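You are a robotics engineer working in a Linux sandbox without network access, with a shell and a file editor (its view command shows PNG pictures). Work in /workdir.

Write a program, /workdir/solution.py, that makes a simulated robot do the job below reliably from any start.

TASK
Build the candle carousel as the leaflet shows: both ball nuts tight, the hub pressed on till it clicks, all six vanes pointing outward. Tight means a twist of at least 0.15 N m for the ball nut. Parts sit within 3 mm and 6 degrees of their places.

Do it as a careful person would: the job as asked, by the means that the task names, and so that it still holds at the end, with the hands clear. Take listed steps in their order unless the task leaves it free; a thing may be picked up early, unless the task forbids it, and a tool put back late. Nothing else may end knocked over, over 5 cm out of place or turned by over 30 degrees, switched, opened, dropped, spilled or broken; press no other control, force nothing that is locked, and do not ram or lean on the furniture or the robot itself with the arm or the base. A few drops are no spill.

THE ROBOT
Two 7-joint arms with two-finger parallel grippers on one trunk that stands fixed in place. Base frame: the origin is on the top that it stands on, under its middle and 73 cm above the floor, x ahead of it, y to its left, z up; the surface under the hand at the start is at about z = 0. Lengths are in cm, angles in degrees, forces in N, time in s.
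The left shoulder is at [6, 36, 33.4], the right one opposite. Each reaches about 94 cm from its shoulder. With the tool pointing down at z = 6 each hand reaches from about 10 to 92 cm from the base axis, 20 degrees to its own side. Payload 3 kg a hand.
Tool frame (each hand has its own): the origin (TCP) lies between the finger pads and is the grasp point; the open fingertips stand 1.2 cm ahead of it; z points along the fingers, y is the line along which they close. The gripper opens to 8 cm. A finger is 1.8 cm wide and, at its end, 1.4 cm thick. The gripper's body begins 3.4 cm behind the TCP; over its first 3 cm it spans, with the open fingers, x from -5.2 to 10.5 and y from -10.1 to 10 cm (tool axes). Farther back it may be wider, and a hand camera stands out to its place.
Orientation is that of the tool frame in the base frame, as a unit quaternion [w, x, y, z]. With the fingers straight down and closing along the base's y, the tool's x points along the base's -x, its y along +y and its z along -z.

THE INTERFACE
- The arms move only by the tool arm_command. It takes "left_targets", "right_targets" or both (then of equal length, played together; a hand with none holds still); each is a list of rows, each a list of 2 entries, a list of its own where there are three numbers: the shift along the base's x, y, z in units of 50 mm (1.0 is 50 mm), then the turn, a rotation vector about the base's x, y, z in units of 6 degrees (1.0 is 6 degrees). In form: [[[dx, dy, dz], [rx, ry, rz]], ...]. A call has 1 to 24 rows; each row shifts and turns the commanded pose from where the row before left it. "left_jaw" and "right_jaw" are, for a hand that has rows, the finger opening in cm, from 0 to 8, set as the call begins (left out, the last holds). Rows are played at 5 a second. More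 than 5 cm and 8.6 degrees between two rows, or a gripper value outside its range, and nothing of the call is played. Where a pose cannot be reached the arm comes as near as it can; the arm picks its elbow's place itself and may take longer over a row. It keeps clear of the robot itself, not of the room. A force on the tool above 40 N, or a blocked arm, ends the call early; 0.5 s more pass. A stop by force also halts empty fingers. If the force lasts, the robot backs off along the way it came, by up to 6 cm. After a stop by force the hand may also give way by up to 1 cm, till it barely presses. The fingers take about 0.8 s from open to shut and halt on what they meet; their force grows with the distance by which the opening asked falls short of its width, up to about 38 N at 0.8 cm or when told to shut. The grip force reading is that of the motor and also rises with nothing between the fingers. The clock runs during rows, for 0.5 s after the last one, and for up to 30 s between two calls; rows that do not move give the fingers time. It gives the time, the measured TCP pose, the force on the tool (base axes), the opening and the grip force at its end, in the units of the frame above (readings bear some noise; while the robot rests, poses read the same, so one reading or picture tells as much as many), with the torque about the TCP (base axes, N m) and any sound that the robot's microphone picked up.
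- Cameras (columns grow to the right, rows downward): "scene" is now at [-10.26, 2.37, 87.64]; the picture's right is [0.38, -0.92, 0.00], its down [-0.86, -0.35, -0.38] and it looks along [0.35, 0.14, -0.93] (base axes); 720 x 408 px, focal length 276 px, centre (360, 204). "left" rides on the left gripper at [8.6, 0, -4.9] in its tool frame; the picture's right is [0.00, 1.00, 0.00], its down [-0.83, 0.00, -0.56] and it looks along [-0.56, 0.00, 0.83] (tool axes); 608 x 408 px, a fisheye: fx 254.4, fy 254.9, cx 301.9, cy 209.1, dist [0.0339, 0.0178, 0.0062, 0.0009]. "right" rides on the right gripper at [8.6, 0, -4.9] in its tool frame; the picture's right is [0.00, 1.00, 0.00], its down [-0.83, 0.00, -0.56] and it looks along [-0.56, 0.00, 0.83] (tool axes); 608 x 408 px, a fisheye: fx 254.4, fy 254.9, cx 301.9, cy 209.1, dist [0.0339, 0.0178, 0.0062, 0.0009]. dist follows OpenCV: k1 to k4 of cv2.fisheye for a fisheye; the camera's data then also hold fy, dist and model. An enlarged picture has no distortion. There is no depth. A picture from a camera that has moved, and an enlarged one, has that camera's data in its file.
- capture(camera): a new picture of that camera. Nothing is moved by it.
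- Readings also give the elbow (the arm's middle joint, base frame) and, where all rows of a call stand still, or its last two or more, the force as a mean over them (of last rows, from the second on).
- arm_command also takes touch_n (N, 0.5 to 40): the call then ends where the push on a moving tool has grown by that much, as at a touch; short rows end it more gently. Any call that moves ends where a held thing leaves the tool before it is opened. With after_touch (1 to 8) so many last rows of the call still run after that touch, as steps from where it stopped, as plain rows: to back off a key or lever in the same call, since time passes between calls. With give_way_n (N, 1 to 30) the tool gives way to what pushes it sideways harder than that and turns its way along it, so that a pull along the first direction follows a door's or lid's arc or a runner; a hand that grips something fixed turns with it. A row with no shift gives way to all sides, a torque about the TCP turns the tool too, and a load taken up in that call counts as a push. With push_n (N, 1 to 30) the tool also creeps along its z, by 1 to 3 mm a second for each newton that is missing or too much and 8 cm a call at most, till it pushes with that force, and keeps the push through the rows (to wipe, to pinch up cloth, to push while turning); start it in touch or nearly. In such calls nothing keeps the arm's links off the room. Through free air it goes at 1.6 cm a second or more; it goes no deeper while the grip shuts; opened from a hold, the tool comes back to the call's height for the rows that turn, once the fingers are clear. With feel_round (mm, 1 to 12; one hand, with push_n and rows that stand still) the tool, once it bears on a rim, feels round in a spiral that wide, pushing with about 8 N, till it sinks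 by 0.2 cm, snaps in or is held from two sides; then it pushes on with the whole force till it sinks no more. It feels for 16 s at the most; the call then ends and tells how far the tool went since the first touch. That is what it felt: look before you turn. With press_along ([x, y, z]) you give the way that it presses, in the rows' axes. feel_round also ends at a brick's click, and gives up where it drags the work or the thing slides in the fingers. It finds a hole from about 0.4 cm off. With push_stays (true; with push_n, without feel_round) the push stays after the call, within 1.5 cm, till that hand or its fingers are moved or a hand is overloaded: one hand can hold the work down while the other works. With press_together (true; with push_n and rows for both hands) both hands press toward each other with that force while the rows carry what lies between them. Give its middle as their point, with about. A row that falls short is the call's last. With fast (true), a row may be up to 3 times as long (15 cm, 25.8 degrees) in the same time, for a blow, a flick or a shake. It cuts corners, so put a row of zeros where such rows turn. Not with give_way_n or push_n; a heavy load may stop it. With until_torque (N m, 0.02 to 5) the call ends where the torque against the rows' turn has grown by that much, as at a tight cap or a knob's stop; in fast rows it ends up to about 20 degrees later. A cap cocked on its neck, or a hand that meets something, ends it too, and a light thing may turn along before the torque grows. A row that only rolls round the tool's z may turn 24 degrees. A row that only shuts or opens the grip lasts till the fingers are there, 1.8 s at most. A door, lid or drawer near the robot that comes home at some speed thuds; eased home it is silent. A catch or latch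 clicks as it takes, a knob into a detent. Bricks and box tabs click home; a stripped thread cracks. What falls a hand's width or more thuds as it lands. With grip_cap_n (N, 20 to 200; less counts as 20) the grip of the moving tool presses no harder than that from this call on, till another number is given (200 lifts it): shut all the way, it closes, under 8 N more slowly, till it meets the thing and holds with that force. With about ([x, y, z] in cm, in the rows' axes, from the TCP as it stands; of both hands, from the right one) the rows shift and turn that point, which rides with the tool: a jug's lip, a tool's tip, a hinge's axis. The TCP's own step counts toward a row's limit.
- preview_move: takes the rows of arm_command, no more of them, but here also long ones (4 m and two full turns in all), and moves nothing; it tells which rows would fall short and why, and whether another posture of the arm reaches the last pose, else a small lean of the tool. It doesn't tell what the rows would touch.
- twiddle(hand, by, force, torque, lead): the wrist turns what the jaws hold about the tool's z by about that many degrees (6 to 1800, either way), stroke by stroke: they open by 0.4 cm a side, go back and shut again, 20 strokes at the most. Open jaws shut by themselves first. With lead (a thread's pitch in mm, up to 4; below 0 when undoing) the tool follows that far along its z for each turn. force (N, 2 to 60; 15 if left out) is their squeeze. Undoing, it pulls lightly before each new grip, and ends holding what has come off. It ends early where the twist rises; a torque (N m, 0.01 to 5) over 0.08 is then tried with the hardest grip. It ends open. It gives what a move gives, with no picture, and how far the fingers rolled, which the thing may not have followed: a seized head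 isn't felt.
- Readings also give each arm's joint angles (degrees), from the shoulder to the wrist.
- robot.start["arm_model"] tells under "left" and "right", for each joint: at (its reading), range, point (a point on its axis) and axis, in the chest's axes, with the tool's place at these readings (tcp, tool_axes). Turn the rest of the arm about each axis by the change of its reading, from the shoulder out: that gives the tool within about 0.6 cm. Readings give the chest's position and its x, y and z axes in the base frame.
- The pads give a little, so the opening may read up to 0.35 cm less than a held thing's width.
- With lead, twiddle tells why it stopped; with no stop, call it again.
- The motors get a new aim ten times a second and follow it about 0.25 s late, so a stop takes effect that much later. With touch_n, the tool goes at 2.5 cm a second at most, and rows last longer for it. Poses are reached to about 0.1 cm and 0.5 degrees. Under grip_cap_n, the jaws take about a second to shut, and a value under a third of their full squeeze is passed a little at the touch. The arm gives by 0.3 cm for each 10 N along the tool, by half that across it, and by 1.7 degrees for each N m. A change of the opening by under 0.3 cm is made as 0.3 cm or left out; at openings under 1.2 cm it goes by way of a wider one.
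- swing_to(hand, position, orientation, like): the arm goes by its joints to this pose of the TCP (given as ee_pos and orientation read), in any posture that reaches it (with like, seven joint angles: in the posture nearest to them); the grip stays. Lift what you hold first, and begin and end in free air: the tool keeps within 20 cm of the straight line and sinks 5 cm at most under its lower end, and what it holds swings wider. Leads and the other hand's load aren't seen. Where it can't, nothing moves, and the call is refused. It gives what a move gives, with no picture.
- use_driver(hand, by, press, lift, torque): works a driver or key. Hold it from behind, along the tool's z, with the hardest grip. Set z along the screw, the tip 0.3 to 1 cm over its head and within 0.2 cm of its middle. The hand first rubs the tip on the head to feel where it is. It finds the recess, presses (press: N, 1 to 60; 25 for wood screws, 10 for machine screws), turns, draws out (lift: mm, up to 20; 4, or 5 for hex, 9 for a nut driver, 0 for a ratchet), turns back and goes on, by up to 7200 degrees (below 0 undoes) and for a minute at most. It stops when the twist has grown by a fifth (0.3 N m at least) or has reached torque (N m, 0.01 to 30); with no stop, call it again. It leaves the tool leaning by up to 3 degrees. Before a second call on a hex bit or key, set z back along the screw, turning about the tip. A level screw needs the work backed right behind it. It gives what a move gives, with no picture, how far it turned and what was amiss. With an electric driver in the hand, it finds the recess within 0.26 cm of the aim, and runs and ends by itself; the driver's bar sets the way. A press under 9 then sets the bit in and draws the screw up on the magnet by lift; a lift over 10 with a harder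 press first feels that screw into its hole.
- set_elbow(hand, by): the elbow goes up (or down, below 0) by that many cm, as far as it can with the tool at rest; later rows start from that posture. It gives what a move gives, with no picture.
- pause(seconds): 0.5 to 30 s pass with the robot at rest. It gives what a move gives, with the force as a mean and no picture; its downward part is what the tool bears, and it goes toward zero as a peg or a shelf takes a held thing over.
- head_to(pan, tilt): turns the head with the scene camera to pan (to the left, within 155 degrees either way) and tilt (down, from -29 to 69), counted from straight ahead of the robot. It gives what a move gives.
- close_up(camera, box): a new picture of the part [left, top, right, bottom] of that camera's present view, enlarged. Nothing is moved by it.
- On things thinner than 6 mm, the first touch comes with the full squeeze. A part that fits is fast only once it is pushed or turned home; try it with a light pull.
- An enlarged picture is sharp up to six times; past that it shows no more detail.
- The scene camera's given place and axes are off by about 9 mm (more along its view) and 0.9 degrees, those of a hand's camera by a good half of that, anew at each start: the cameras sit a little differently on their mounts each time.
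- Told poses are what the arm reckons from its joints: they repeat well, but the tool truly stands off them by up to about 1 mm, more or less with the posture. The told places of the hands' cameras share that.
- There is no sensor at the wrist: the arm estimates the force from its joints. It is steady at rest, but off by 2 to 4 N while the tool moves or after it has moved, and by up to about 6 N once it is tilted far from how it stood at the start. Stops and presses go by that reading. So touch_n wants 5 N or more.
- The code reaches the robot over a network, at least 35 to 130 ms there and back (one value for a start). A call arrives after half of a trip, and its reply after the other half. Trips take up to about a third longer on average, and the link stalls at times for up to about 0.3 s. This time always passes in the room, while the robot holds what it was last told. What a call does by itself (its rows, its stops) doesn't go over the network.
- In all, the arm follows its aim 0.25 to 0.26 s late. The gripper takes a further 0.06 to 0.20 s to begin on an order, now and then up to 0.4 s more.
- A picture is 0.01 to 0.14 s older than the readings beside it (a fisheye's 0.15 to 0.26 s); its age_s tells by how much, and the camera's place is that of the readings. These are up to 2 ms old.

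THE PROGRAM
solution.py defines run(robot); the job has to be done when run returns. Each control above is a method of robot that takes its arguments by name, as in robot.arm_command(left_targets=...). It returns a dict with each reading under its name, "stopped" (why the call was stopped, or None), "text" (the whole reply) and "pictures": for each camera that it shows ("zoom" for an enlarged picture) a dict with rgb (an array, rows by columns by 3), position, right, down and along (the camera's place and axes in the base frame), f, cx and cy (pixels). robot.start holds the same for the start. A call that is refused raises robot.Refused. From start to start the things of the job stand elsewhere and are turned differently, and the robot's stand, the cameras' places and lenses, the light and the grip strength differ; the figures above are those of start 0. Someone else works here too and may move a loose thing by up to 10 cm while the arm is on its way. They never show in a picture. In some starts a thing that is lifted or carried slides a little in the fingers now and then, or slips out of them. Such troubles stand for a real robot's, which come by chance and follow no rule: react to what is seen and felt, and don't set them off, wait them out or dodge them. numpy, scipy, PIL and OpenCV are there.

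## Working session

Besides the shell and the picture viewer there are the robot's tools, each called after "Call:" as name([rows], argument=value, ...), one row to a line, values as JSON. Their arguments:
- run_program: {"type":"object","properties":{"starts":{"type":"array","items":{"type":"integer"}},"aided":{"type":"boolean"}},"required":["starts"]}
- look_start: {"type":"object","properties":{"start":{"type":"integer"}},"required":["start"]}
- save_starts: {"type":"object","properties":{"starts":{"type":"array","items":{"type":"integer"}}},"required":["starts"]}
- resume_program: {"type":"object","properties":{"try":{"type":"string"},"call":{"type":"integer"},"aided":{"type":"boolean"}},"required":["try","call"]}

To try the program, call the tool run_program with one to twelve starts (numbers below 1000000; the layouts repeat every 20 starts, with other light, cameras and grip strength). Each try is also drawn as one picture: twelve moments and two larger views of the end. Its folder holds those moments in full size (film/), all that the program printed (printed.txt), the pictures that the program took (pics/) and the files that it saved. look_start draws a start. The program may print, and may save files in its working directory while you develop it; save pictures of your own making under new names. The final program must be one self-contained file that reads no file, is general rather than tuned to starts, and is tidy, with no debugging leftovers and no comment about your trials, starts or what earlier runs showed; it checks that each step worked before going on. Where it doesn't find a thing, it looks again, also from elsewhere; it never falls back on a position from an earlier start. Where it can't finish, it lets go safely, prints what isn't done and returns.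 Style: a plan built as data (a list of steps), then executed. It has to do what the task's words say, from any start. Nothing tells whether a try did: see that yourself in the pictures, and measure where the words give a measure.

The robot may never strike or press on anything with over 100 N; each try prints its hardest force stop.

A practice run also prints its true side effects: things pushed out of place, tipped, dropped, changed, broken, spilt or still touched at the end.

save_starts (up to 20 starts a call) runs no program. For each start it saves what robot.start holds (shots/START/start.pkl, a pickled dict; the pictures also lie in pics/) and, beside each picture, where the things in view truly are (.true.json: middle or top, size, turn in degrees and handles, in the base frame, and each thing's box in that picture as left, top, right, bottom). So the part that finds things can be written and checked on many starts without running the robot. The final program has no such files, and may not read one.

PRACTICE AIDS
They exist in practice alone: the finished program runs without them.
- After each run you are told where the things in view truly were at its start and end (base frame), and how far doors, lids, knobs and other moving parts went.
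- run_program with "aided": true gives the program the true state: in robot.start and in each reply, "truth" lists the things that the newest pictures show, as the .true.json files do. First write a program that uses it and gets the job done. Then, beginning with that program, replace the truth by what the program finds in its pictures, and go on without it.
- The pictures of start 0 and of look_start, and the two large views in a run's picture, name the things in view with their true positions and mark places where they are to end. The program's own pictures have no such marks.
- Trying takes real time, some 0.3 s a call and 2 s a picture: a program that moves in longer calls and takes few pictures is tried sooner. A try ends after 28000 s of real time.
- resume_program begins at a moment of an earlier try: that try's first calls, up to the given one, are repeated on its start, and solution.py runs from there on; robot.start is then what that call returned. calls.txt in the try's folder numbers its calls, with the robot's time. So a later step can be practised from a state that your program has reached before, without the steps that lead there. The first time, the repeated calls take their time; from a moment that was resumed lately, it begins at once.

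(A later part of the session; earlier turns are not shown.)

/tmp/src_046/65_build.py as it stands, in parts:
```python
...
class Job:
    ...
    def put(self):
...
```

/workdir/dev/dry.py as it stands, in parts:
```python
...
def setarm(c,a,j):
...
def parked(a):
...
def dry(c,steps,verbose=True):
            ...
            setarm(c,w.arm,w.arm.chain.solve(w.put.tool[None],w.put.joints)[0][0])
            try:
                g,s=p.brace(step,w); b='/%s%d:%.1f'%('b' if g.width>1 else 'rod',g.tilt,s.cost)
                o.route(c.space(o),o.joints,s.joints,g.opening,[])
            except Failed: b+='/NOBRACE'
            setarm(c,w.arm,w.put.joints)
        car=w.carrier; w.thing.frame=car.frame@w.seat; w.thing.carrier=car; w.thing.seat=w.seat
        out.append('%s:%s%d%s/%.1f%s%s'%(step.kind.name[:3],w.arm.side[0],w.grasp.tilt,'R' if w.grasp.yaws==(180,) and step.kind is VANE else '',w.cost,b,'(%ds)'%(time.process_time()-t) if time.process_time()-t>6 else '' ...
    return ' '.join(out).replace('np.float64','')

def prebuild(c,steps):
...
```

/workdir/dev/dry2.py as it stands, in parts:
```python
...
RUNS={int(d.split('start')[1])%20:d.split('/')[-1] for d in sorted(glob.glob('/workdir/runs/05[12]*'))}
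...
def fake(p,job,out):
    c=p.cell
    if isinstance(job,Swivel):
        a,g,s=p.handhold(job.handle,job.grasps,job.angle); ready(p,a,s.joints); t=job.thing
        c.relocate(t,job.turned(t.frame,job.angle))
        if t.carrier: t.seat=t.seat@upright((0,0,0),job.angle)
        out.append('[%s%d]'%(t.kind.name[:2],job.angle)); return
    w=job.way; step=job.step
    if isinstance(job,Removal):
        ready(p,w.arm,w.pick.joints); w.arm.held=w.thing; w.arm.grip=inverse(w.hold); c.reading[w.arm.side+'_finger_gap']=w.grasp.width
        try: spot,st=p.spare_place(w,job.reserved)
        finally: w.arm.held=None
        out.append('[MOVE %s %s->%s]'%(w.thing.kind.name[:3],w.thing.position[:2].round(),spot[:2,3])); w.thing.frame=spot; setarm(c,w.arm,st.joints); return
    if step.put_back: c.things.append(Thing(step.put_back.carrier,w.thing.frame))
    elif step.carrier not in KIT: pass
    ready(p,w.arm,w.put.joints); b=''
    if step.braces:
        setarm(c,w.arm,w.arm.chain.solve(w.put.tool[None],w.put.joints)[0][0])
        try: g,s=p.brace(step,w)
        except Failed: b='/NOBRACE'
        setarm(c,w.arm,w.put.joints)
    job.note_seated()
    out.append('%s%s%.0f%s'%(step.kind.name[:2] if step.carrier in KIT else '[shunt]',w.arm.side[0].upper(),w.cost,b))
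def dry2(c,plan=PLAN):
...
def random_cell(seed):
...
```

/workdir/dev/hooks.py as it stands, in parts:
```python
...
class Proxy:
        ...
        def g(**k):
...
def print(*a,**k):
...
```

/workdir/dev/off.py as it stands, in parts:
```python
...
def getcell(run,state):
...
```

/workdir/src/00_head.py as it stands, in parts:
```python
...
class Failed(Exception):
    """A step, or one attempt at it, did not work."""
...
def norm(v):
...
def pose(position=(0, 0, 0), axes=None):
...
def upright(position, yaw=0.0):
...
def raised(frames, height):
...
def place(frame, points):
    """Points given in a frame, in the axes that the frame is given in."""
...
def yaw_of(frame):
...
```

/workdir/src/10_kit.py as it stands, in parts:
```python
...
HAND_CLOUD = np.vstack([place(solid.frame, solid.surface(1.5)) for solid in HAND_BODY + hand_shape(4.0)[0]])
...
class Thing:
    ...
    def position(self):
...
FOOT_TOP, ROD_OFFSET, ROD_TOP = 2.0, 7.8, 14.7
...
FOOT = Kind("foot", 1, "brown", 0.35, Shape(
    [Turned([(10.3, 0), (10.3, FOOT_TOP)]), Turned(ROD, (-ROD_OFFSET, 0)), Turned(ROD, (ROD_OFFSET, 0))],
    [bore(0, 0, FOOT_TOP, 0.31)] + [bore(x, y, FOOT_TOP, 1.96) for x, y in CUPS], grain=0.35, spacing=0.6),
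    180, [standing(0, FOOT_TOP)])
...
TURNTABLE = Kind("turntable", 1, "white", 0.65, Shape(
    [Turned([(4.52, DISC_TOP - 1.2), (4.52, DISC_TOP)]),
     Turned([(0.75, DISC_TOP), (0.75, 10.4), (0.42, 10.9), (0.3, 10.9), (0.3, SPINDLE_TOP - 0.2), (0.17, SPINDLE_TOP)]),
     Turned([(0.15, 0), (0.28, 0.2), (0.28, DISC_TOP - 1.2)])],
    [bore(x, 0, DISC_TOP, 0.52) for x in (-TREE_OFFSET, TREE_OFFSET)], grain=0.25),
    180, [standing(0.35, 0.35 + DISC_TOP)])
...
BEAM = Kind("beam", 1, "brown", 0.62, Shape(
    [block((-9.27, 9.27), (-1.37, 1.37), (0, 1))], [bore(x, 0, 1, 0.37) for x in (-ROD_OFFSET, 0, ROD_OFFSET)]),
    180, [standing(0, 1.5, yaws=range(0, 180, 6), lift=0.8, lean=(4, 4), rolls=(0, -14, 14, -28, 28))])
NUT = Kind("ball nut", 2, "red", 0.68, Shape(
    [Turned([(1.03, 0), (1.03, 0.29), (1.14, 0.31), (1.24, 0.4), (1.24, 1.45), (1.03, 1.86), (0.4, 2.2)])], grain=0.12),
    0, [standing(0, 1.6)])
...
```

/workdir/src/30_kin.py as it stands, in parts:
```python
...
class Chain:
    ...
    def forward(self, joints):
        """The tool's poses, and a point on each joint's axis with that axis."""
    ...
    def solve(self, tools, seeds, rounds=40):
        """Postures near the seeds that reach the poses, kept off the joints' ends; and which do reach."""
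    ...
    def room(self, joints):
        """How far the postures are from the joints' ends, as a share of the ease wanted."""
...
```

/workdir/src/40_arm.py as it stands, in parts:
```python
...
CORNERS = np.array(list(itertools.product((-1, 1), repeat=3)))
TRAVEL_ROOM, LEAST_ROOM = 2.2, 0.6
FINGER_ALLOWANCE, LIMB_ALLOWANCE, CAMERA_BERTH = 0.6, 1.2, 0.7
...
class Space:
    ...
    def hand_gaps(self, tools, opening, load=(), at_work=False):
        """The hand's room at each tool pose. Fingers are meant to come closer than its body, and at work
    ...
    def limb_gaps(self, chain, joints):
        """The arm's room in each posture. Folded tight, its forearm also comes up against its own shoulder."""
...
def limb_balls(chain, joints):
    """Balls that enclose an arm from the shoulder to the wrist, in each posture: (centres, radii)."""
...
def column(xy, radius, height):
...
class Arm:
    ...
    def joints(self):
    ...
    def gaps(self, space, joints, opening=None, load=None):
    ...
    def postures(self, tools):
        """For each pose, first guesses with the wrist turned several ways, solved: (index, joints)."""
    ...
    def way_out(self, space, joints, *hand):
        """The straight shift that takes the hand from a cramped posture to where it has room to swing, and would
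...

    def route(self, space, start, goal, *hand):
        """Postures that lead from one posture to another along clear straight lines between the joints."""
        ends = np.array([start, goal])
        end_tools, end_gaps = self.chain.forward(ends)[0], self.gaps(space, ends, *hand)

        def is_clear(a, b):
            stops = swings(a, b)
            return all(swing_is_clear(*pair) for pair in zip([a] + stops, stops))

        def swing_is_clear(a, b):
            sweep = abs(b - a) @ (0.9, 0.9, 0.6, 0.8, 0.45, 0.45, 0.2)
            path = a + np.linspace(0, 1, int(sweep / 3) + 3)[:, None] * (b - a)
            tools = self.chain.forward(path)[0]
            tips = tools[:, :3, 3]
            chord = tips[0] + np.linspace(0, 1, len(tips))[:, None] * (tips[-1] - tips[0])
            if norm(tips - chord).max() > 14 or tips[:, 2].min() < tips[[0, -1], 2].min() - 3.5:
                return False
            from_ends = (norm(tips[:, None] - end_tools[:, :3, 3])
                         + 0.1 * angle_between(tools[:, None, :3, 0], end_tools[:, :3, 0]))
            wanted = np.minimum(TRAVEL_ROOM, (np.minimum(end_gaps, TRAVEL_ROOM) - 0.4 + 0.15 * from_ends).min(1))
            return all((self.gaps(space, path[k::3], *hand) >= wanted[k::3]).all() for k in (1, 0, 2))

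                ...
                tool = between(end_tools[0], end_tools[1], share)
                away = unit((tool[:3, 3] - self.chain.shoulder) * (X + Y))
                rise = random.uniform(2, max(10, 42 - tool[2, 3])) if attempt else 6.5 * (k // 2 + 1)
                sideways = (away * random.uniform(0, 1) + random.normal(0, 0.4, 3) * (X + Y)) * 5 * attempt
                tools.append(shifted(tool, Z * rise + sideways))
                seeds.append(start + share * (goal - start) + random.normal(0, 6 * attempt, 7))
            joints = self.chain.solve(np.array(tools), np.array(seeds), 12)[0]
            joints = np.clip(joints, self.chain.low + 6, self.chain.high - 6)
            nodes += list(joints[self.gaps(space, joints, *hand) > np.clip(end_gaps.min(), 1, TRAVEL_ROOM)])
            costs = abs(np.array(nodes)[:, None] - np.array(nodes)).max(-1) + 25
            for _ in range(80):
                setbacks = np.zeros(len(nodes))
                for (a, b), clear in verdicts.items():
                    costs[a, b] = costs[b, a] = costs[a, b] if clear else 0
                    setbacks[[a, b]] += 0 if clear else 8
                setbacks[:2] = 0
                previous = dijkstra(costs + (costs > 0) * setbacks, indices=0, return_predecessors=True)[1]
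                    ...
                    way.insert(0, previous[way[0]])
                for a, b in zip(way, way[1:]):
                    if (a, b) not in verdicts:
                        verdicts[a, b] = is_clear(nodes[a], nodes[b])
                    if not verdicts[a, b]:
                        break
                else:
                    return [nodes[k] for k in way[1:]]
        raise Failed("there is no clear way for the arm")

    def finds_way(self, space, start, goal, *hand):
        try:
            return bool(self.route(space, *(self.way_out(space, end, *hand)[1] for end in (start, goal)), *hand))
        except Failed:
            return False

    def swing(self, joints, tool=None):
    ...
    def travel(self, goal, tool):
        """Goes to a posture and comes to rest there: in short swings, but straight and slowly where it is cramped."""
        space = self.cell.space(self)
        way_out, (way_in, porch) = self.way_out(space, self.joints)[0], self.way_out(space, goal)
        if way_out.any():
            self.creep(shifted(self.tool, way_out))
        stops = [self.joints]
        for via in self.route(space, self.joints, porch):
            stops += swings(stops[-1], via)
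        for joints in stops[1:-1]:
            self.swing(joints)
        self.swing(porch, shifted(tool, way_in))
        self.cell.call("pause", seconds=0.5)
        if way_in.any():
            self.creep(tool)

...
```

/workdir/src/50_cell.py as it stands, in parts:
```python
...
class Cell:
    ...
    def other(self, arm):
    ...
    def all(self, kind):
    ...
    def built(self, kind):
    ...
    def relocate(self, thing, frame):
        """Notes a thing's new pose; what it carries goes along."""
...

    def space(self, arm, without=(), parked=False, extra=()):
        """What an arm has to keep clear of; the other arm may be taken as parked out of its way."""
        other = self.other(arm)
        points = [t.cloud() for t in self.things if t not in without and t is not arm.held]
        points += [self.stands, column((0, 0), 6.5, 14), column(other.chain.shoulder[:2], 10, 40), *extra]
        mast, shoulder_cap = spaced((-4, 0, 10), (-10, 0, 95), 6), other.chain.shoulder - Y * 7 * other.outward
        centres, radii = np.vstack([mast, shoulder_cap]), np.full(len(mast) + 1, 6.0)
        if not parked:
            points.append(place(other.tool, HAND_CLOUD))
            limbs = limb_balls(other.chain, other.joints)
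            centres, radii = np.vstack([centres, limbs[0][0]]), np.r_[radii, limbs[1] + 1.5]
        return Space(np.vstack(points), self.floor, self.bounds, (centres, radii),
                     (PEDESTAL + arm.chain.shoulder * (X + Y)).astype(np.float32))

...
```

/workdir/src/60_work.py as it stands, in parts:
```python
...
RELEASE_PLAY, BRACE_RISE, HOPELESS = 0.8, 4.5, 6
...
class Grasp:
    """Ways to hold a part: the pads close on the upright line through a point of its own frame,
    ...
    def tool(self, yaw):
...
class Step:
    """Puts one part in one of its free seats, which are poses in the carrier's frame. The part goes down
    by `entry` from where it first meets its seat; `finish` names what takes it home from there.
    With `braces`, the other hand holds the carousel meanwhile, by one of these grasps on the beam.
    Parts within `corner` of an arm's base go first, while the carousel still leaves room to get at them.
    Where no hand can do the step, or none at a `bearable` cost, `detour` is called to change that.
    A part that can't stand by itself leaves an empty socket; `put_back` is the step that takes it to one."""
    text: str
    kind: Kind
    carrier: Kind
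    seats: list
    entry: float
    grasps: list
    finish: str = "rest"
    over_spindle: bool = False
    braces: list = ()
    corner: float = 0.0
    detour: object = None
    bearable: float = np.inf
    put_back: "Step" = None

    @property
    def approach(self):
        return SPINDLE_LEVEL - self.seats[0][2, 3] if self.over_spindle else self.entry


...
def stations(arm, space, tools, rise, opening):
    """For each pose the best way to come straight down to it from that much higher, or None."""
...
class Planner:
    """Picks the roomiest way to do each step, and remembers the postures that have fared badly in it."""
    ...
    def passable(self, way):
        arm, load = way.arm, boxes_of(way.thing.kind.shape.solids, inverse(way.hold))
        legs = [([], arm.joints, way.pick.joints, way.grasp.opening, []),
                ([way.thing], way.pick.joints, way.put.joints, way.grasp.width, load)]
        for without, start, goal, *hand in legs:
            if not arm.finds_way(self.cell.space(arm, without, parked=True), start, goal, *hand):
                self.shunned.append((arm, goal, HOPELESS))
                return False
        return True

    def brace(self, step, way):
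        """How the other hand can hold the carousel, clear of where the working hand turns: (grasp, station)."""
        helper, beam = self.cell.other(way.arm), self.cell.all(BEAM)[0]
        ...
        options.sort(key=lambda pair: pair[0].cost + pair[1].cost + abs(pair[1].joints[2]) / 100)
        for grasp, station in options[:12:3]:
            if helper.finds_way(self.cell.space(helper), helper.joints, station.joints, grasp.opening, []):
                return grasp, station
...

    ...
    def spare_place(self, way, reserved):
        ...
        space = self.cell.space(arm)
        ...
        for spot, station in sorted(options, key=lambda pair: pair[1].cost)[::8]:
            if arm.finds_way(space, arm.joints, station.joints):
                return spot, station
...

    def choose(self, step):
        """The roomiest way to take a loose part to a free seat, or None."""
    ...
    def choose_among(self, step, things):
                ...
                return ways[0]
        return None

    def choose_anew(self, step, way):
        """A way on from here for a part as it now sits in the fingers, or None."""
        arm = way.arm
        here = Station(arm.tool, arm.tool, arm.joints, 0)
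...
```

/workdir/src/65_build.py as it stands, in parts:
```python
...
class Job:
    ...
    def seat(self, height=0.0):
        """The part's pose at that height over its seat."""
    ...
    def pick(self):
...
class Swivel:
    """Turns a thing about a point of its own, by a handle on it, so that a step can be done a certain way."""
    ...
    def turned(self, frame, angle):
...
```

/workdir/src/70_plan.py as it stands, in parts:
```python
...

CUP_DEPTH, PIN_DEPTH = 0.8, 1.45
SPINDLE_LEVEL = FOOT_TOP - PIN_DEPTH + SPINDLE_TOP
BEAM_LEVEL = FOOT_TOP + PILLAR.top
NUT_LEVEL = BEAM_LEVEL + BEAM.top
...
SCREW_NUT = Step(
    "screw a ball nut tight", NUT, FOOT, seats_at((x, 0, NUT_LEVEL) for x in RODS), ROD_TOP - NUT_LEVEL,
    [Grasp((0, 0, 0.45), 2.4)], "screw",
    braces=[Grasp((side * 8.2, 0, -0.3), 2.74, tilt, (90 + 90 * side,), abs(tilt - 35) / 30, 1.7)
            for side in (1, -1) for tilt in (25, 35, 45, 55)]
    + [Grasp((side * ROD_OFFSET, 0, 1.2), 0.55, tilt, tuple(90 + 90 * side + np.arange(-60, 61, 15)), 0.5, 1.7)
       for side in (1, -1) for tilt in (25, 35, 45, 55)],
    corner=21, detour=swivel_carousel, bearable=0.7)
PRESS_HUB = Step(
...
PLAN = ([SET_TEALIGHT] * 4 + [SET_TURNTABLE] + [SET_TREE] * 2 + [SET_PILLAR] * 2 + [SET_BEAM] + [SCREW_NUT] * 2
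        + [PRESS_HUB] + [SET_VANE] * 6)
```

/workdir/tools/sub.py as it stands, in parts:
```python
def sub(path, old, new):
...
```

```bash
cd /workdir; cp -r src backup/src_053; python3 - <<'E'
import sys; sys.path.insert(0,'tools')
from sub import sub
a='src/40_arm.py'; w='src/60_work.py'
sub(a,"TRAVEL_ROOM, LEAST_ROOM = 2.2, 0.6","TRAVEL_ROOM, SQUEEZE_ROOM, LEAST_ROOM = 2.2, 1.4, 0.6")
sub(a,'''    def route(self, space, start, goal, *hand):
        """Postures that lead from one posture to another along clear straight lines between the joints."""''',
'''    def route(self, space, start, goal, room, *hand):
        """Postures that lead from one posture to another with that much room, in straight lines between the joints.
        None if no way is found."""''')
sub(a,"wanted = np.minimum(TRAVEL_ROOM, (np.minimum(end_gaps, TRAVEL_ROOM) - 0.4 + 0.15 * from_ends).min(1))",
      "wanted = np.minimum(room, (np.minimum(end_gaps, room) - 0.4 + 0.15 * from_ends).min(1))")
sub(a,"np.clip(end_gaps.min(), 1, TRAVEL_ROOM)","np.clip(end_gaps.min(), 1, room)")
sub(a,'''        raise Failed("there is no clear way for the arm")

    def finds_way(self, space, start, goal, *hand):
        try:
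            return bool(self.route(space, *(self.way_out(space, end, *hand)[1] for end in (start, goal)), *hand))
        except Failed:
            return False
''','''        return None

    def finds_way(self, space, start, goal, room, *hand):
        return bool(self.route(space, *(self.way_out(space, end, *hand)[1] for end in (start, goal)), room, *hand))
''')
sub(a,'''        stops = [self.joints]
        for via in self.route(space, self.joints, porch):
''','''        stops = [self.joints]
        vias = self.route(space, self.joints, porch, TRAVEL_ROOM) or self.route(space, self.joints, porch, SQUEEZE_ROOM)
        if not vias:
            raise Failed(f"there is no clear way for the {self.side} arm")
        for via in vias:
''')
sub(w,'''        legs = [([], arm.joints, way.pick.joints, way.grasp.opening, []),
                ([way.thing], way.pick.joints, way.put.joints, way.grasp.width, load)]
        for without, start, goal, *hand in legs:
            if not arm.finds_way(self.cell.space(arm, without, parked=True), start, goal, *hand):''',
'''        legs = [([], arm.joints, way.pick.joints, SQUEEZE_ROOM, way.grasp.opening, []),
                ([way.thing], way.pick.joints, way.put.joints, TRAVEL_ROOM, way.grasp.width, load)]
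        for without, start, goal, *needs in legs:
            if not arm.finds_way(self.cell.space(arm, without, parked=True), start, goal, *needs):''')
sub(w,'''        for grasp, station in options[:12:3]:
            if helper.finds_way(self.cell.space(helper), helper.joints, station.joints, grasp.opening, []):''',
'''        for room, (grasp, station) in itertools.product((TRAVEL_ROOM, SQUEEZE_ROOM), options[:12:3]):
            if helper.finds_way(self.cell.space(helper), helper.joints, station.joints, room, grasp.opening, []):''')
sub(w,"if arm.finds_way(space, arm.joints, station.joints):","if arm.finds_way(space, arm.joints, station.joints, SQUEEZE_ROOM):")
E
grep -n "finds_way\|\.route(" src/*.py
cat > /tmp/q9.py <<'E'
import sys
seed=int(sys.argv[1]); sys.argv[1:]=[]
exec(open('/workdir/dev/dry2.py').read())
c=random_cell(seed); prebuild(c,PLAN[:10])
for a in c.arms: setarm(c,a,parked(a))
f=c.all(FOOT)[0]; print('foot',f.position,yaw_of(f.frame),[(t.kind.name[:3],*t.position[:2].round(1).tolist()) for t in c.things if not t.carrier and t.kind.name not in('vane','foot')])
t=time.process_time(); print(dry2(c,PLAN[:12]),time.process_time()-t)
print('foot',f.position,yaw_of(f.frame),[(t.kind.name[:3],*t.position[:2].round(1).tolist()) for t in c.all(NUT)])
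E
(timeout 500 python3 /tmp/q9.py 2 > /tmp/a1.txt 2>&1 &  (timeout 250 python3 /tmp/q9.py 14; timeout 250 python3 /tmp/q9.py 17) > /tmp/a2.txt 2>&1; wait); cat /tmp/a1.txt /tmp/a2.txt
```

```text
src/40_arm.py:343:    def finds_way(self, space, start, goal, room, *hand):
src/40_arm.py:344:        return bool(self.route(space, *(self.way_out(space, end, *hand)[1] for end in (start, goal)), room, *hand))
src/40_arm.py:378:        vias = self.route(space, self.joints, porch, TRAVEL_ROOM) or self.route(space, self.joints, porch, SQUEEZE_ROOM)
src/60_work.py:175:            if not arm.finds_way(self.cell.space(arm, without, parked=True), start, goal, *needs):
src/60_work.py:189:            if helper.finds_way(self.cell.space(helper), helper.joints, station.joints, room, grasp.opening, []):
src/60_work.py:228:            if arm.finds_way(space, arm.joints, station.joints, SQUEEZE_ROOM):
foot [29.44  6.42  0.  ] -86.80536842841303 [('lea', 52.1, 6.2), ('hub', 49.4, -27.3), ('bal', 16.7, -26.0), ('bal', 20.2, -23.8)]
baR2 FAIL(no hand can take a ball nut to its place) 4.49613568
foot [29.44  6.42  0.  ] -86.80536842841303 [('bal', 29.0, 14.2), ('bal', 29.9, -1.4)]
foot [28.45  6.69  0.  ] 88.10921158900244 [('lea', 52.3, 2.6), ('hub', 50.3, -27.6), ('bal', 19.2, -24.7), ('bal', 34.4, -18.6)]
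baR2 [fo-21] baL0/NOBRACE 16.480776802
foot [31.22  6.08  0.  ] 67.10921158900244 [('bal', 28.2, -1.1), ('bal', 34.3, 13.3)]
foot [28.05 16.47  0.  ] 84.17290082909587 [('lea', 51.9, 15.5), ('bal', 25.9, -16.7), ('bal', 29.2, -24.5), ('hub', 51.5, -23.1)]
baR2 [fo-21] baL1/NOBRACE 52.206808888000005
foot [30.78 15.67  0.  ] 63.172900829095866 [('bal', 34.3, 22.6), ('bal', 27.3, 8.7)]
```

```bash
cd /workdir; cat > /tmp/q10.py <<'E'
import sys
sys.argv[1:]=[]
exec(open('/workdir/dev/dry2.py').read())
for n in range(20):
    c=getcell(RUNS[n],0); f=c.all(FOOT)[0]
    print(n,'foot',f.position[:2].round(1),round(yaw_of(f.frame)%180),'tt',c.all(TURNTABLE)[0].position[:2].round(1),'nuts',[(*t.position[:2].round().tolist(),round(norm(t.position[:2]-(6,-36)))) for t in c.all(NUT)],'min base',min((round(norm(t.position[:2]-(6,-36))),t.kind.name[:3]) for t in c.things))
E
python3 /tmp/q10.py
```

```text
0 foot [33.6 14.3] 87 tt [42.5 -3. ] nuts [(27.0, -10.0, 34), (21.0, -21.0, 21)] min base (18, 'tea')
1 foot [33.9  7.9] 90 tt [ 42.5 -13. ] nuts [(32.0, -25.0, 28), (27.0, -27.0, 23)] min base (22, 'tea')
2 foot [28.1  7.2] 93 tt [ 42.5 -13. ] nuts [(26.0, -25.0, 23), (42.0, -34.0, 36)] min base (18, 'tea')
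3 foot [31.6  5.5] 84 tt [ 42.6 -12.9] nuts [(33.0, -30.0, 28), (29.0, -23.0, 27)] min base (17, 'tea')
4 foot [29.3  5.4] 76 tt [ 42.5 -13. ] nuts [(26.0, -25.0, 23), (44.0, -33.0, 38)] min base (18, 'tea')
5 foot [29.8  5.8] 96 tt [ 42.5 -13. ] nuts [(24.0, -26.0, 20), (32.0, -31.0, 27)] min base (19, 'tea')
6 foot [34.4 16.9] 75 tt [42.7 -2.8] nuts [(24.0, -23.0, 22), (44.0, -17.0, 43)] min base (17, 'tea')
7 foot [29.7 14. ] 88 tt [42.5 -3. ] nuts [(24.0, -16.0, 27), (18.0, -15.0, 24)] min base (16, 'tea')
8 foot [34.3 18. ] 94 tt [42.4 -3.1] nuts [(25.0, -16.0, 27), (33.0, -20.0, 32)] min base (22, 'tea')
9 foot [32.9  6.4] 73 tt [ 42.5 -12.9] nuts [(27.0, -23.0, 24), (21.0, -23.0, 20)] min base (15, 'tea')
10 foot [30.9  5.9] 102 tt [ 42.5 -13. ] nuts [(24.0, -25.0, 21), (32.0, -30.0, 27)] min base (21, 'bal')
11 foot [36.5 16.1] 92 tt [42.5 -3. ] nuts [(34.0, -24.0, 31), (31.0, -14.0, 33)] min base (19, 'tea')
12 foot [32.9 16.8] 101 tt [42.5 -3. ] nuts [(24.0, -11.0, 31), (34.0, -13.0, 36)] min base (15, 'tea')
13 foot [36.7  7.5] 87 tt [ 42.5 -13. ] nuts [(25.0, -17.0, 27), (24.0, -33.0, 18)] min base (17, 'tea')
14 foot [34.9 14. ] 87 tt [42.6 -2.8] nuts [(24.0, -17.0, 26), (33.0, -20.0, 32)] min base (19, 'tea')
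15 foot [31.3  5.2] 79 tt [ 42.7 -12.9] nuts [(32.0, -26.0, 28), (34.0, -19.0, 33)] min base (17, 'tea')
16 foot [28.7  6.1] 85 tt [ 42.4 -13. ] nuts [(27.0, -34.0, 21), (32.0, -24.0, 29)] min base (15, 'tea')
17 foot [36.4  6.5] 93 tt [ 42.5 -13. ] nuts [(20.0, -25.0, 18), (23.0, -30.0, 18)] min base (18, 'bal')
18 foot [33.3 14. ] 89 tt [42.4 -3. ] nuts [(33.0, -16.0, 33), (31.0, -12.0, 34)] min base (18, 'tea')
19 foot [36.8  5.2] 81 tt [ 42.6 -12.9] nuts [(34.0, -18.0, 33), (29.0, -32.0, 24)] min base (18, 'tea')
```

```bash
cd /workdir; cat > /tmp/q11.py <<'E'
import sys
seed=int(sys.argv[1]); sys.argv[1:]=[]
exec(open('/workdir/dev/dry2.py').read())
c=random_cell(seed); prebuild(c,PLAN[:10])
for a in c.arms: setarm(c,a,parked(a))
print(dry2(c,PLAN[:11]))
p=Planner(c); step=SCREW_NUT; foot=c.all(FOOT)[0]; sw=Swivel(p,foot,c.built(NUT)[0].seat[:3,3],None,None); f0=foot.frame
for ang in (0,-7,-14,-21,7,14,21):
    for a in c.arms: setarm(c,a,parked(a))
    c.relocate(foot,sw.turned(f0,ang)); p.shunned=[]; way=p.choose(step)
    if not way: print(ang,'none'); continue
    q=way.arm.chain.solve(way.put.tool[None],way.put.joints)[0][0]; setarm(c,way.arm,q)
    helper, beam = c.other(way.arm), c.all(BEAM)[0]
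    swept = place(pose(way.arm.tool[:3, 3] + Z * 2.8), column((0, 0), 11, 14))
    space = c.space(helper, [beam], extra=[swept])
    options = [(grasp, station) for grasp in step.braces for station in stations(helper, space, [beam.frame @ grasp.tool(yaw) for yaw in grasp.yaws], BRACE_RISE, grasp.opening) if station]
    options.sort(key=lambda pair: pair[0].cost + pair[1].cost + abs(pair[1].joints[2]) / 100)
    print(ang,round(way.cost,1),q.round(),'options',len(options),[(g.width,g.tilt,round(s.cost,1),helper.finds_way(c.space(helper),helper.joints,s.joints,2.2,g.opening,[])) for g,s in options[:3]],flush=True)
E
(timeout 500 python3 /tmp/q11.py 14 > /tmp/a1.txt 2>&1 &  timeout 500 python3 /tmp/q11.py 17 > /tmp/a2.txt 2>&1; wait); cat /tmp/a1.txt /tmp/a2.txt | sed 's/np.float64//g'
```

```text
baR2
0 1.1 [-16. -46.  74. 166.  63.  51. 104.] options 2 [(2.74, 45, (1.2), True), (2.74, 55, (1.3), True)]
-7 0.7 [-14. -32.  67. 165.  50.  40. 103.] options 3 [(2.74, 45, (1.3), True), (2.74, 35, (1.2), True), (2.74, 55, (1.4), True)]
-14 0.3 [ 40. -14.   0. 166.  -0.  28. -66.] options 1 [(2.74, 35, (1.3), True)]
-21 0.2 [ 39. -11.  -0. 163.  -0.  28. -74.] options 0 []
7 1.8 [ -5. -39.  66. 170.  56.  45.  89.] options 3 [(2.74, 35, (1.4), True), (2.74, 45, (1.1), True), (2.74, 55, (1.2), True)]
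14 2.5 [ -8. -59.  76. 170.  70.  62. 105.] options 3 [(2.74, 45, (1.1), True), (2.74, 35, (1.2), True), (2.74, 55, (1.1), True)]
21 none
baR2
0 none
-7 none
-14 2.2 [-26. -43.  67. 170.  59.  47. 101.] options 1 [(2.74, 35, (0.6), False)]
-21 1.2 [-27. -35.  66. 168.  52.  42.  98.] options 1 [(2.74, 35, (0.7), False)]
7 none
14 none
21 none
```

```bash
cd /workdir; cat > /tmp/q12.py <<'E'
import sys
seed=int(sys.argv[1]); sys.argv[1:]=[]
exec(open('/workdir/dev/dry2.py').read())
c=random_cell(seed); prebuild(c,PLAN[:10])
for a in c.arms: setarm(c,a,parked(a))
print(dry2(c,PLAN[:11]))
p=Planner(c); step=SCREW_NUT; foot=c.all(FOOT)[0]; sw=Swivel(p,foot,c.built(NUT)[0].seat[:3,3],None,None); f0=foot.frame
for ang in (-21,):
    for a in c.arms: setarm(c,a,parked(a))
    c.relocate(foot,sw.turned(f0,ang)); p.shunned=[]; way=p.choose(step)
    q=way.arm.chain.solve(way.put.tool[None],way.put.joints)[0][0]; setarm(c,way.arm,q)
    helper, beam = c.other(way.arm), c.all(BEAM)[0]
    swept = place(pose(way.arm.tool[:3, 3] + Z * 2.8), column((0, 0), 11, 14))
    space = c.space(helper, [beam], extra=[swept])
    for grasp in step.braces[:8]:
        T=beam.frame@grasp.tool(grasp.yaws[0]); i,J=helper.postures(T[None])
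        print(grasp.point,grasp.tilt,'hand',[space.hand_gaps(raised(T,h)[None],grasp.opening,at_work=True) for h in (0,2,4.5)],[(j.round(),space.limb_gaps(helper.chain,j[None]),helper.chain.room(j).round(1)) for j in J[:2]])
    options = [(grasp, station) for grasp in step.braces for station in stations(helper, space, [beam.frame @ grasp.tool(yaw) for yaw in grasp.yaws], BRACE_RISE, grasp.opening) if station]
    g,s=options[0]; sp=c.space(helper); print(s.joints.round(),helper.gaps(sp,s.joints[None],g.opening,[]),sp.limb_gaps(helper.chain,s.joints[None]),helper.way_out(sp,s.joints,g.opening,[]), 'start gap',helper.gaps(sp,helper.joints[None],g.opening,[]))
    j=s.joints
    for dz in range(0,30,4):
        qq,r=helper.chain.solve(raised(s.above,dz)[None],j,20); j=qq[0]; print(dz,r,j.round(),helper.gaps(sp,qq,g.opening,[]),sp.limb_gaps(helper.chain,qq),helper.chain.room(qq))
E
timeout 500 python3 /tmp/q12.py 17 2>&1 | sed 's/np.float64//g;s/array//g'
```

```text
baR2
(8.2, 0, -0.3) 25 hand [([-2.96]), ([-3.24]), ([-3.24])] [(([  64.,   48.,    0.,   72.,    0.,   85., -179.]), ([-10.79]), (2.0)), (([  64.,   48.,    1.,   72.,   -0.,   85., -179.]), ([-10.72]), (2.0))]
(8.2, 0, -0.3) 35 hand [([-2.11]), ([-2.22]), ([-2.22])] [(([  64.,   60.,    0.,   51.,    0.,  104., -179.]), ([-10.08]), (2.0)), (([  64.,   60.,    0.,   51.,    0.,  104., -179.]), ([-10.08]), (2.0))]
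(8.2, 0, -0.3) 45 hand [([-2.94]), ([-3.01]), ([-2.89])] []
(8.2, 0, -0.3) 55 hand [([-2.89]), ([-2.97]), ([-2.99])] []
(-8.2, 0, -0.3) 25 hand [([1.54]), ([0.9]), ([0.38])] [(([ 70.,  10.,  -6., 154.,  -4.,  -8.,   5.]), ([0.88]), (2.0)), (([ 72.,  10., -11., 153., -17.,  -8.,  16.]), ([0.88]), (2.1))]
(-8.2, 0, -0.3) 35 hand [([1.54]), ([1.6]), ([1.56])] [(([ 70.,  14.,  -5., 157.,   1., -26.,   2.]), ([4.11]), (0.6)), (([ 89.,  15., -27., 157., -13., -26.,  16.]), ([4.11]), (0.6))]
(-8.2, 0, -0.3) 45 hand [([1.53]), ([1.6]), ([2.3])] []
(-8.2, 0, -0.3) 55 hand [([1.53]), ([1.6]), ([2.3])] []
[ 72.   4.  -6. 158.   4. -18.  -1.] [1.56] [2.83] (([-2.,  0.,  0.]), ([ 76.88,   3.46,  -5.87, 159.57,  13.54, -18.22,  -6.24])) start gap [2.3]
0 [ True] [ 72.   4.  -6. 158.   4. -18.  -1.] [1.56] [2.83] [1.28]
4 [ True] [ 65.  -3.   5. 158.  21. -10. -15.] [-1.37] [2.21] [1.6]
8 [ True] [ 44. -11.  28. 156.  35.  -1. -25.] [-3.55] [1.59] [1.79]
12 [ True] [ 40. -18.  30. 155.  33.   8. -22.] [-4.75] [2.05] [1.92]
16 [ True] [ 39. -24.  30. 153.  31.  16. -21.] [-3.01] [2.95] [2.14]
20 [ True] [ 37. -29.  29. 150.  29.  23. -19.] [-4.51] [3.8] [2.44]
24 [ True] [ 36. -32.  28. 146.  27.  30. -18.] [-5.83] [3.96] [2.82]
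28 [ True] [ 35. -34.  27. 141.  26.  36. -17.] [-4.49] [4.37] [3.27]
```

```bash
cd /workdir; python3 - <<'E'
import sys; sys.path.insert(0,'tools')
from sub import sub,cut
c='src/50_cell.py'; w='src/60_work.py'; b='src/65_build.py'
sub(c,'''    def space(self, arm, without=(), parked=False, extra=()):
        """What an arm has to keep clear of; the other arm may be taken as parked out of its way."""
        other = self.other(arm)
''','''    def space(self, arm, without=(), parked=False, extra=(), posture=None):
        """What an arm has to keep clear of; the other arm may be taken as parked out of its way, or in a posture."""
        other = self.other(arm)
        posture = other.joints if posture is None else posture
''')
sub(c,'''            points.append(place(other.tool, HAND_CLOUD))
            limbs = limb_balls(other.chain, other.joints)
''','''            points.append(place(other.chain.forward(posture)[0][0], HAND_CLOUD))
            limbs = limb_balls(other.chain, posture)
''')
E
cat > /tmp/q13.py <<'E'
import sys
seed=int(sys.argv[1]); sys.argv[1:]=[]
exec(open('/workdir/dev/dry2.py').read())
c=random_cell(seed); prebuild(c,PLAN[:10])
for a in c.arms: setarm(c,a,parked(a))
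print(dry2(c,PLAN[:11]))
BR=[Grasp((side * ROD_OFFSET, 0, 1.45), 2.4, tilt, tuple(90 + 90 * side + np.arange(-90, 91, 15)), 0.5, 1.7) for side in (1, -1) for tilt in (25, 35, 45, 55)]
p=Planner(c); step=SCREW_NUT; foot=c.all(FOOT)[0]; sw=Swivel(p,foot,c.built(NUT)[0].seat[:3,3],None,None); f0=foot.frame
for ang in (0,-14,-21):
    for a in c.arms: setarm(c,a,parked(a))
    c.relocate(foot,sw.turned(f0,ang)); p.shunned=[]; way=p.choose(step)
    if not way: print(ang,'none'); continue
    q=way.arm.chain.solve(way.put.tool[None],way.put.joints)[0][0]; setarm(c,way.arm,q)
    helper, beam = c.other(way.arm), c.all(BEAM)[0]
    swept = place(pose(way.arm.tool[:3, 3] + Z * 2.8), column((0, 0), 11, 14))
    space = c.space(helper, [beam], extra=[swept])
    options = [(grasp, station,y) for grasp in BR for y,station in zip(grasp.yaws,stations(helper, space, [beam.frame @ grasp.tool(yaw) for yaw in grasp.yaws], BRACE_RISE, grasp.opening)) if station]
    options.sort(key=lambda pair: pair[0].cost + pair[1].cost + abs(pair[1].joints[2]) / 100)
    print(ang,round(way.cost,1),q.round(),'options',len(options),[(y,g.tilt,round(s.cost,1),helper.finds_way(c.space(helper),helper.joints,s.joints,2.2,g.opening,[])) for g,s,y in options[:12:3]],flush=True)
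E
(timeout 500 python3 /tmp/q13.py 14 > /tmp/a1.txt 2>&1 &  timeout 500 python3 /tmp/q13.py 17 > /tmp/a2.txt 2>&1; wait); cat /tmp/a1.txt /tmp/a2.txt | sed 's/np.float64//g;s/np.int64//g'
```

```text
baR2
0 1.1 [-16. -46.  74. 166.  63.  51. 104.] options 11 [((45), 55, (0.9), True), ((45), 45, (1.2), True), ((0), 45, (1.3), True), ((-15), 25, (1.5), True)]
-14 0.3 [ 40. -14.   0. 166.  -0.  28. -66.] options 16 [((45), 55, (1.0), True), ((30), 25, (1.1), True), ((30), 55, (1.2), True), ((15), 25, (1.5), True)]
-21 0.2 [ 39. -11.  -0. 163.  -0.  28. -74.] options 13 [((45), 55, (1.1), True), ((30), 45, (1.2), True), ((15), 45, (1.4), True), ((0), 25, (1.1), True)]
baR2
0 none
-14 2.2 [-26. -43.  67. 170.  59.  47. 101.] options 5 [((45), 55, (1.6), True), ((-15), 55, (1.7), False)]
-21 1.2 [-27. -35.  66. 168.  52.  42.  98.] options 2 [((30), 55, (1.8), True)]
```

```bash
cd /workdir; grep -n -B48 "TURNS left" runs/053_start111/log.txt | cut -c1-200 | grep -v fit | tail -42; ls notes* 2>/dev/null; ls dev tools
```

```text
557-  #711 arm_c l 12  t 1327.3 [36.18 23.81 15.87] F [0.4 1.5 2.8] g 2.38   T -0.14
558-  #712 arm_c l 2 {'left_jaw': 3.2} t 1328.5 [36.21 23.83 15.77] F [ 0.2  1.8 -0.7] g 3.17   
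559-  #713 arm_c l 12  t 1331.4 [36.18 23.86 15.78] F [2.  1.4 0.9] g 3.17   T -0.11
560-  #714 arm_c l 2 {'touch_n': 12} t 1332.4 [36.14 23.88 15.94] F [1.5 1.5 0.6] g 3.17   
561-  #715 arm_c l 2 {'left_jaw': 0.0} t 1333.5 [36.14 23.89 15.94] F [1.7 1.5 0.5] g 2.38   
562-  #716 arm_c r 2 {'right_jaw': 0.0} t 1334.7 [37.01  7.53 13.53] F [-0.2 -1.9 -0.8] g 2.77   
563-  #717 arm_c l 23 {'until_torque': 0.22} t 1340.6 [36.13 23.85 15.92] F [ 1.5  1.4 -0.4] g 2.38   T -0.09
564-  #718 arm_c l 2 {'left_jaw': 3.2} t 1342.6 [36.15 23.85 15.98] F [ 0.4  1.  -0.9] g 3.17   
565-  #719 arm_c l 12  t 1345.5 [36.15 23.89 15.96] F [-0.2  2.   0.5] g 3.17   T -0.05
566-  #720 arm_c l 2 {'touch_n': 12} t 1346.5 [36.14 23.88 15.83] F [0.3 2.3 0.3] g 3.17   
567-  #721 arm_c l 2 {'left_jaw': 0.0} t 1347.7 [36.15 23.88 15.83] F [1.1 2.7 0.1] g 2.41   
568-  #722 arm_c l 22 {'until_torque': 0.22} t 1352.6 [36.14 23.86 15.79] F [0.6 0.  0. ] g 2.38   T -0.17
569-  #723 arm_c l 2 {'left_jaw': 3.2} t 1353.8 [36.14 23.86 15.79] F [0.3 0.5 0. ] g 3.17   
570-  #724 arm_c l 12  t 1356.8 [36.19 23.85 15.82] F [-0.1  1.7 -0.4] g 3.17   T -0.18
571-  #725 arm_c l 2 {'touch_n': 12} t 1357.8 [36.18 23.85 15.81] F [-0.2  1.7 -0.4] g 3.17   
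572-  #726 arm_c l 2 {'left_jaw': 0.0} t 1358.9 [36.18 23.85 15.81] F [-0.4  2.1 -0.6] g 2.44   
573-  #727 arm_c l 7 {'until_torque': 0.22} t 1362.1 [36.18 23.86 15.8 ] F [-0.1  1.5 -0.8] g 2.44   T -0.13
574-  #728 arm_c l 2 {'left_jaw': 3.2} t 1363.2 [36.18 23.86 15.8 ] F [ 0.2  1.8 -1.2] g 3.14   
575-  #729 arm_c l 2 {'left_jaw': 0.0} t 1364.4 [36.19 23.86 15.8 ] F [ 0.5  1.5 -1.1] g 2.44   
576-  #730 arm_c l 7 {'until_torque': 0.22} t 1367.6 [36.17 23.84 15.8 ] F [ 1.4  2.  -0.4] g 2.38   T -0.13
577-  #731 arm_c l 2 {'left_jaw': 3.2} t 1369.2 [36.17 23.84 15.79] F [ 0.9  1.6 -0.4] g 3.17   
578-  #732 arm_c l 2 {'left_jaw': 0.0} t 1370.5 [36.17 23.84 15.79] F [ 1.3  1.8 -0.4] g 2.38   
579-  #733 arm_c l 7 {'until_torque': 0.22} t 1371.7 [36.16 23.85 15.79] F [0.4 1.8 0.1] g 2.38 in row 3 (left hand): the torque grew by the amount asked; the commanded  T -0.11
580-  #734 arm_c l 2 {'left_jaw': 3.2} t 1372.9 [36.16 23.85 15.79] F [ 0.2  1.6 -0.1] g 3.17   
581-  #735 arm_c l 2 {'left_jaw': 0.0} t 1374.2 [36.16 23.85 15.79] F [ 0.5  1.7 -0.1] g 2.38   
582-  #736 arm_c l 7 {'until_torque': 0.22} t 1377.2 [36.19 23.89 15.78] F [-0.6  2.3  1.1] g 2.38 in row 7 (left hand): the torque grew by the amount asked; the commanded  T -0.09
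583-  #737 arm_c l 2 {'left_jaw': 3.2} t 1378.3 [36.19 23.89 15.78] F [ 0.1  1.9 -0.6] g 3.17   
584-  #738 arm_c l 2 {'left_jaw': 0.0} t 1379.5 [36.19 23.89 15.78] F [-0.3  1.5  0.2] g 2.38   
585-  #739 arm_c l 7 {'until_torque': 0.22} t 1382.2 [36.25 23.91 15.78] F [0.7 1.8 0.5] g 2.38   T -0.17
586-  #740 arm_c l 2 {'left_jaw': 3.2} t 1383.4 [36.15 23.88 15.77] F [0.6 1.1 0.4] g 3.17   
587-  #741 arm_c l 2 {'left_jaw': 0.0} t 1384.8 [36.17 23.89 15.78] F [1.7 1.6 0.3] g 2.38   
588-  #742 arm_c l 7 {'until_torque': 0.22} t 1385.7 [36.16 23.87 15.77] F [-0.5  1.5  1.5] g 2.38 in row 2 (left hand): the torque grew by the amount asked; the commanded  T -0.07
589-  #743 arm_c l 2 {'left_jaw': 3.2} t 1386.8 [36.16 23.87 15.77] F [-0.7  1.6  0.6] g 3.17   
590-  #744 arm_c l 2 {'left_jaw': 0.0} t 1388.0 [36.17 23.87 15.77] F [-0.6  1.2  0.6] g 2.38   
591-  #745 arm_c l 7 {'until_torque': 0.22} t 1389.0 [36.18 23.87 15.77] F [0.9 0.8 0.8] g 2.38 in row 3 (left hand): the torque grew by the amount asked; the commanded  T -0.23
592-  #746 arm_c l 2 {'left_jaw': 3.2} t 1390.2 [36.17 23.87 15.76] F [0.8 1.7 0.8] g 3.17   
593-  #747 arm_c l 2 {'left_jaw': 0.0} t 1391.4 [36.18 23.87 15.76] F [0.3 1.7 2. ] g 2.38   
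594-  #748 arm_c l 9  t 1393.7 [36.19 23.89 15.77] F [ 2.3  1.7 -0.2] g 2.38   
595-  #749 arm_c l 2 {'left_jaw': 3.2} t 1394.9 [36.19 23.89 15.77] F [ 0.5  1.4 -0.1] g 3.17   
596-  #750 arm_c r 2 {'right_jaw': 4.34} t 1396.1 [36.97  7.52 13.55] F [ 2.2 -1.6 -1.7] g 4.36   
597-  #751 arm_c r 5  t 1397.6 [36.98  7.5  18.  ] F [ 1.  -1.2 -2.8] g 4.36   
600:TURNS left 6.3
dev:
ba.py
ba1.py
ba2.py
ba3.py
ba4.py
c1.py
dry.py
dry2.py
e1.py
e2.py
e3.py
e4.py
e5.py
e6.py
e7.py
e8.py
e9.py
f1.py
gn.py
hooks.py
k1.py
k2.py
lib0.py
log.txt
off.py
pads.py
shapefit.py

tools:
b.sh
l.sh
mont.py
ov.py
r.sh
sh.py
sheet.py
sub.py
v.py
```

```bash
cd /workdir; python3 - <<'E'
import sys; sys.path.insert(0,'tools')
from sub import sub,cut
c='src/50_cell.py'; w='src/60_work.py'; b='src/65_build.py'; p='src/70_plan.py'
sub(c,'''    def space(self, arm, without=(), parked=False, extra=(), posture=None):
        """What an arm has to keep clear of; the other arm may be taken as parked out of its way, or in a posture."""
        other = self.other(arm)
        posture = other.joints if posture is None else posture
''','''    def space(self, arm, without=(), parked=False, extra=()):
        """What an arm has to keep clear of; the other arm may be taken as parked out of its way."""
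        other = self.other(arm)
''')
sub(c,'''            points.append(place(other.chain.forward(posture)[0][0], HAND_CLOUD))
            limbs = limb_balls(other.chain, posture)
''','''            points.append(place(other.tool, HAND_CLOUD))
            limbs = limb_balls(other.chain, other.joints)
''')
sub(p,'''    braces=[Grasp((side * 8.2, 0, -0.3), 2.74, tilt, (90 + 90 * side,), abs(tilt - 35) / 30, 1.7)
            for side in (1, -1) for tilt in (25, 35, 45, 55)]
    + [Grasp((side * ROD_OFFSET, 0, 1.2), 0.55, tilt, tuple(90 + 90 * side + np.arange(-60, 61, 15)), 0.5, 1.7)
       for side in (1, -1) for tilt in (25, 35, 45, 55)],
    corner=21,''','''    braces=[braces(0.55, 0.5), braces(2.4, 2.5)], corner=21,''')
sub(p,'''

CUP_DEPTH, PIN_DEPTH''','''

def braces(width, cost):
    """Grasps from outside on either end of the beam, and on what stands out of it there: a rod or a nut."""
    grasps = []
    for (side, yaw), tilt in itertools.product(((1, 180), (-1, 0)), (25, 35, 45, 55)):
        grasps += [Grasp((side * 8.2, 0, -0.3), 2.74, tilt, (yaw,), abs(tilt - 35) / 30, 1.7),
                   Grasp((side * ROD_OFFSET, 0, 1.2), width, tilt, tuple(range(yaw - 60, yaw + 61, 15)), cost, 1.7)]
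    return grasps


CUP_DEPTH, PIN_DEPTH''')
sub(w,'''    With `braces`, the other hand holds the carousel meanwhile, by one of these grasps on the beam.''',
'''    With `braces`, the other hand holds the carousel meanwhile; they list its grasps for the first part and the second.''')
sub(w,'''        options = [(grasp, station) for grasp in step.braces for station in stations(
''','''        options = [(grasp, station) for grasp in step.braces[len(self.cell.built(step.kind))] for station in stations(
''')
d='dev/dry2.py'
sub(d,"        try: g,s=p.brace(step,w)\n","        try: g,s=p.brace(step,w); b='/%s'%{2.74:'b',0.55:'r',2.4:'NUT'}[g.width]\n")
E
cat > dev/grid.py <<'E'
import sys
part=int(sys.argv[1]); sys.argv[1:]=[]
exec(open('/workdir/dev/dry2.py').read())
for k,(x,y,yaw) in enumerate(itertools.product((28,29.5),(18,14.5,8,4.5),(74,88,102))):
    if k%2!=part: continue
    c=getcell(RUNS[8 if y>10 else 15],0); f=c.all(FOOT)[0]; f.frame=upright((x,y,0),yaw); c.first_yaw=yaw; prebuild(c,PLAN[:10])
    for a in c.arms: setarm(c,a,parked(a))
    t=time.process_time(); print(x,y,yaw,dry2(c,PLAN[:12]),round(time.process_time()-t),flush=True)
E
(timeout 570 python3 dev/grid.py 0 > /tmp/a1.txt 2>&1 &  timeout 570 python3 dev/grid.py 1 > /tmp/a2.txt 2>&1; wait); cat /tmp/a1.txt /tmp/a2.txt | sort -n
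```

```text
28 14.5 102 baR1/r [fo-21] baL2/b 12
28 14.5 74 baR1/r [fo-21] baL1/b 18
28 14.5 88 baR1/r [fo-21] baL1/NUT 33
28 18 102 baR1/r [MOVE bal [ 25. -16.]->[ 31. -21.]] [MOVE bal [ 31. -21.]->[ 28. -12.]] [MOVE bal [ 28. -12.]->[28.  0.]] [MOVE bal [28.  0.]->[22.  3.]] [MOVE bal [22.  3.]->[31. -3.]] [MOVE bal [31. -3.]->[25. -6.]] [MOVE bal [25. -6.]->[31.  0.]] FAIL(loops) 46
28 18 74 baR1/r [fo-21] baL1/NUT 69
28 18 88 baR1/r [fo-21] baL2/NUT 93
28 4.5 102 baR1/r [fo-21] baL0/b 16
28 4.5 74 baR1/r baL1/b 4
28 4.5 88 baR1/r baL1/b 4
28 8 102 baR1/r [fo-21] baL1/b 17
28 8 74 baR1/r baL1/NUT 5
28 8 88 baR1/r [fo-21] baL0/NUT 15
29.5 14.5 102 baR1/r [fo-21] baL1/b 15
29.5 14.5 74 baR1/r [fo-21] baL0/NUT 49
29.5 14.5 88 baR1/r [fo-21] baL1/NUT 40
29.5 18 102 baR1/r [fo-21] baL2/b 13
29.5 18 74 baR1/r [fo-21] baL1/b 28
29.5 18 88 baR1/r [fo-21] baL1/b 89
29.5 4.5 102 baR1/r baL1/b 5
29.5 4.5 74 baR1/r baL1/b 5
29.5 4.5 88 baR1/r baL1/b 4
29.5 8 102 baR1/r [fo-21] baL0/b 15
29.5 8 74 baR1/r baL1/NUT 5
29.5 8 88 baR1/r [fo-21] baL0/b 16
```

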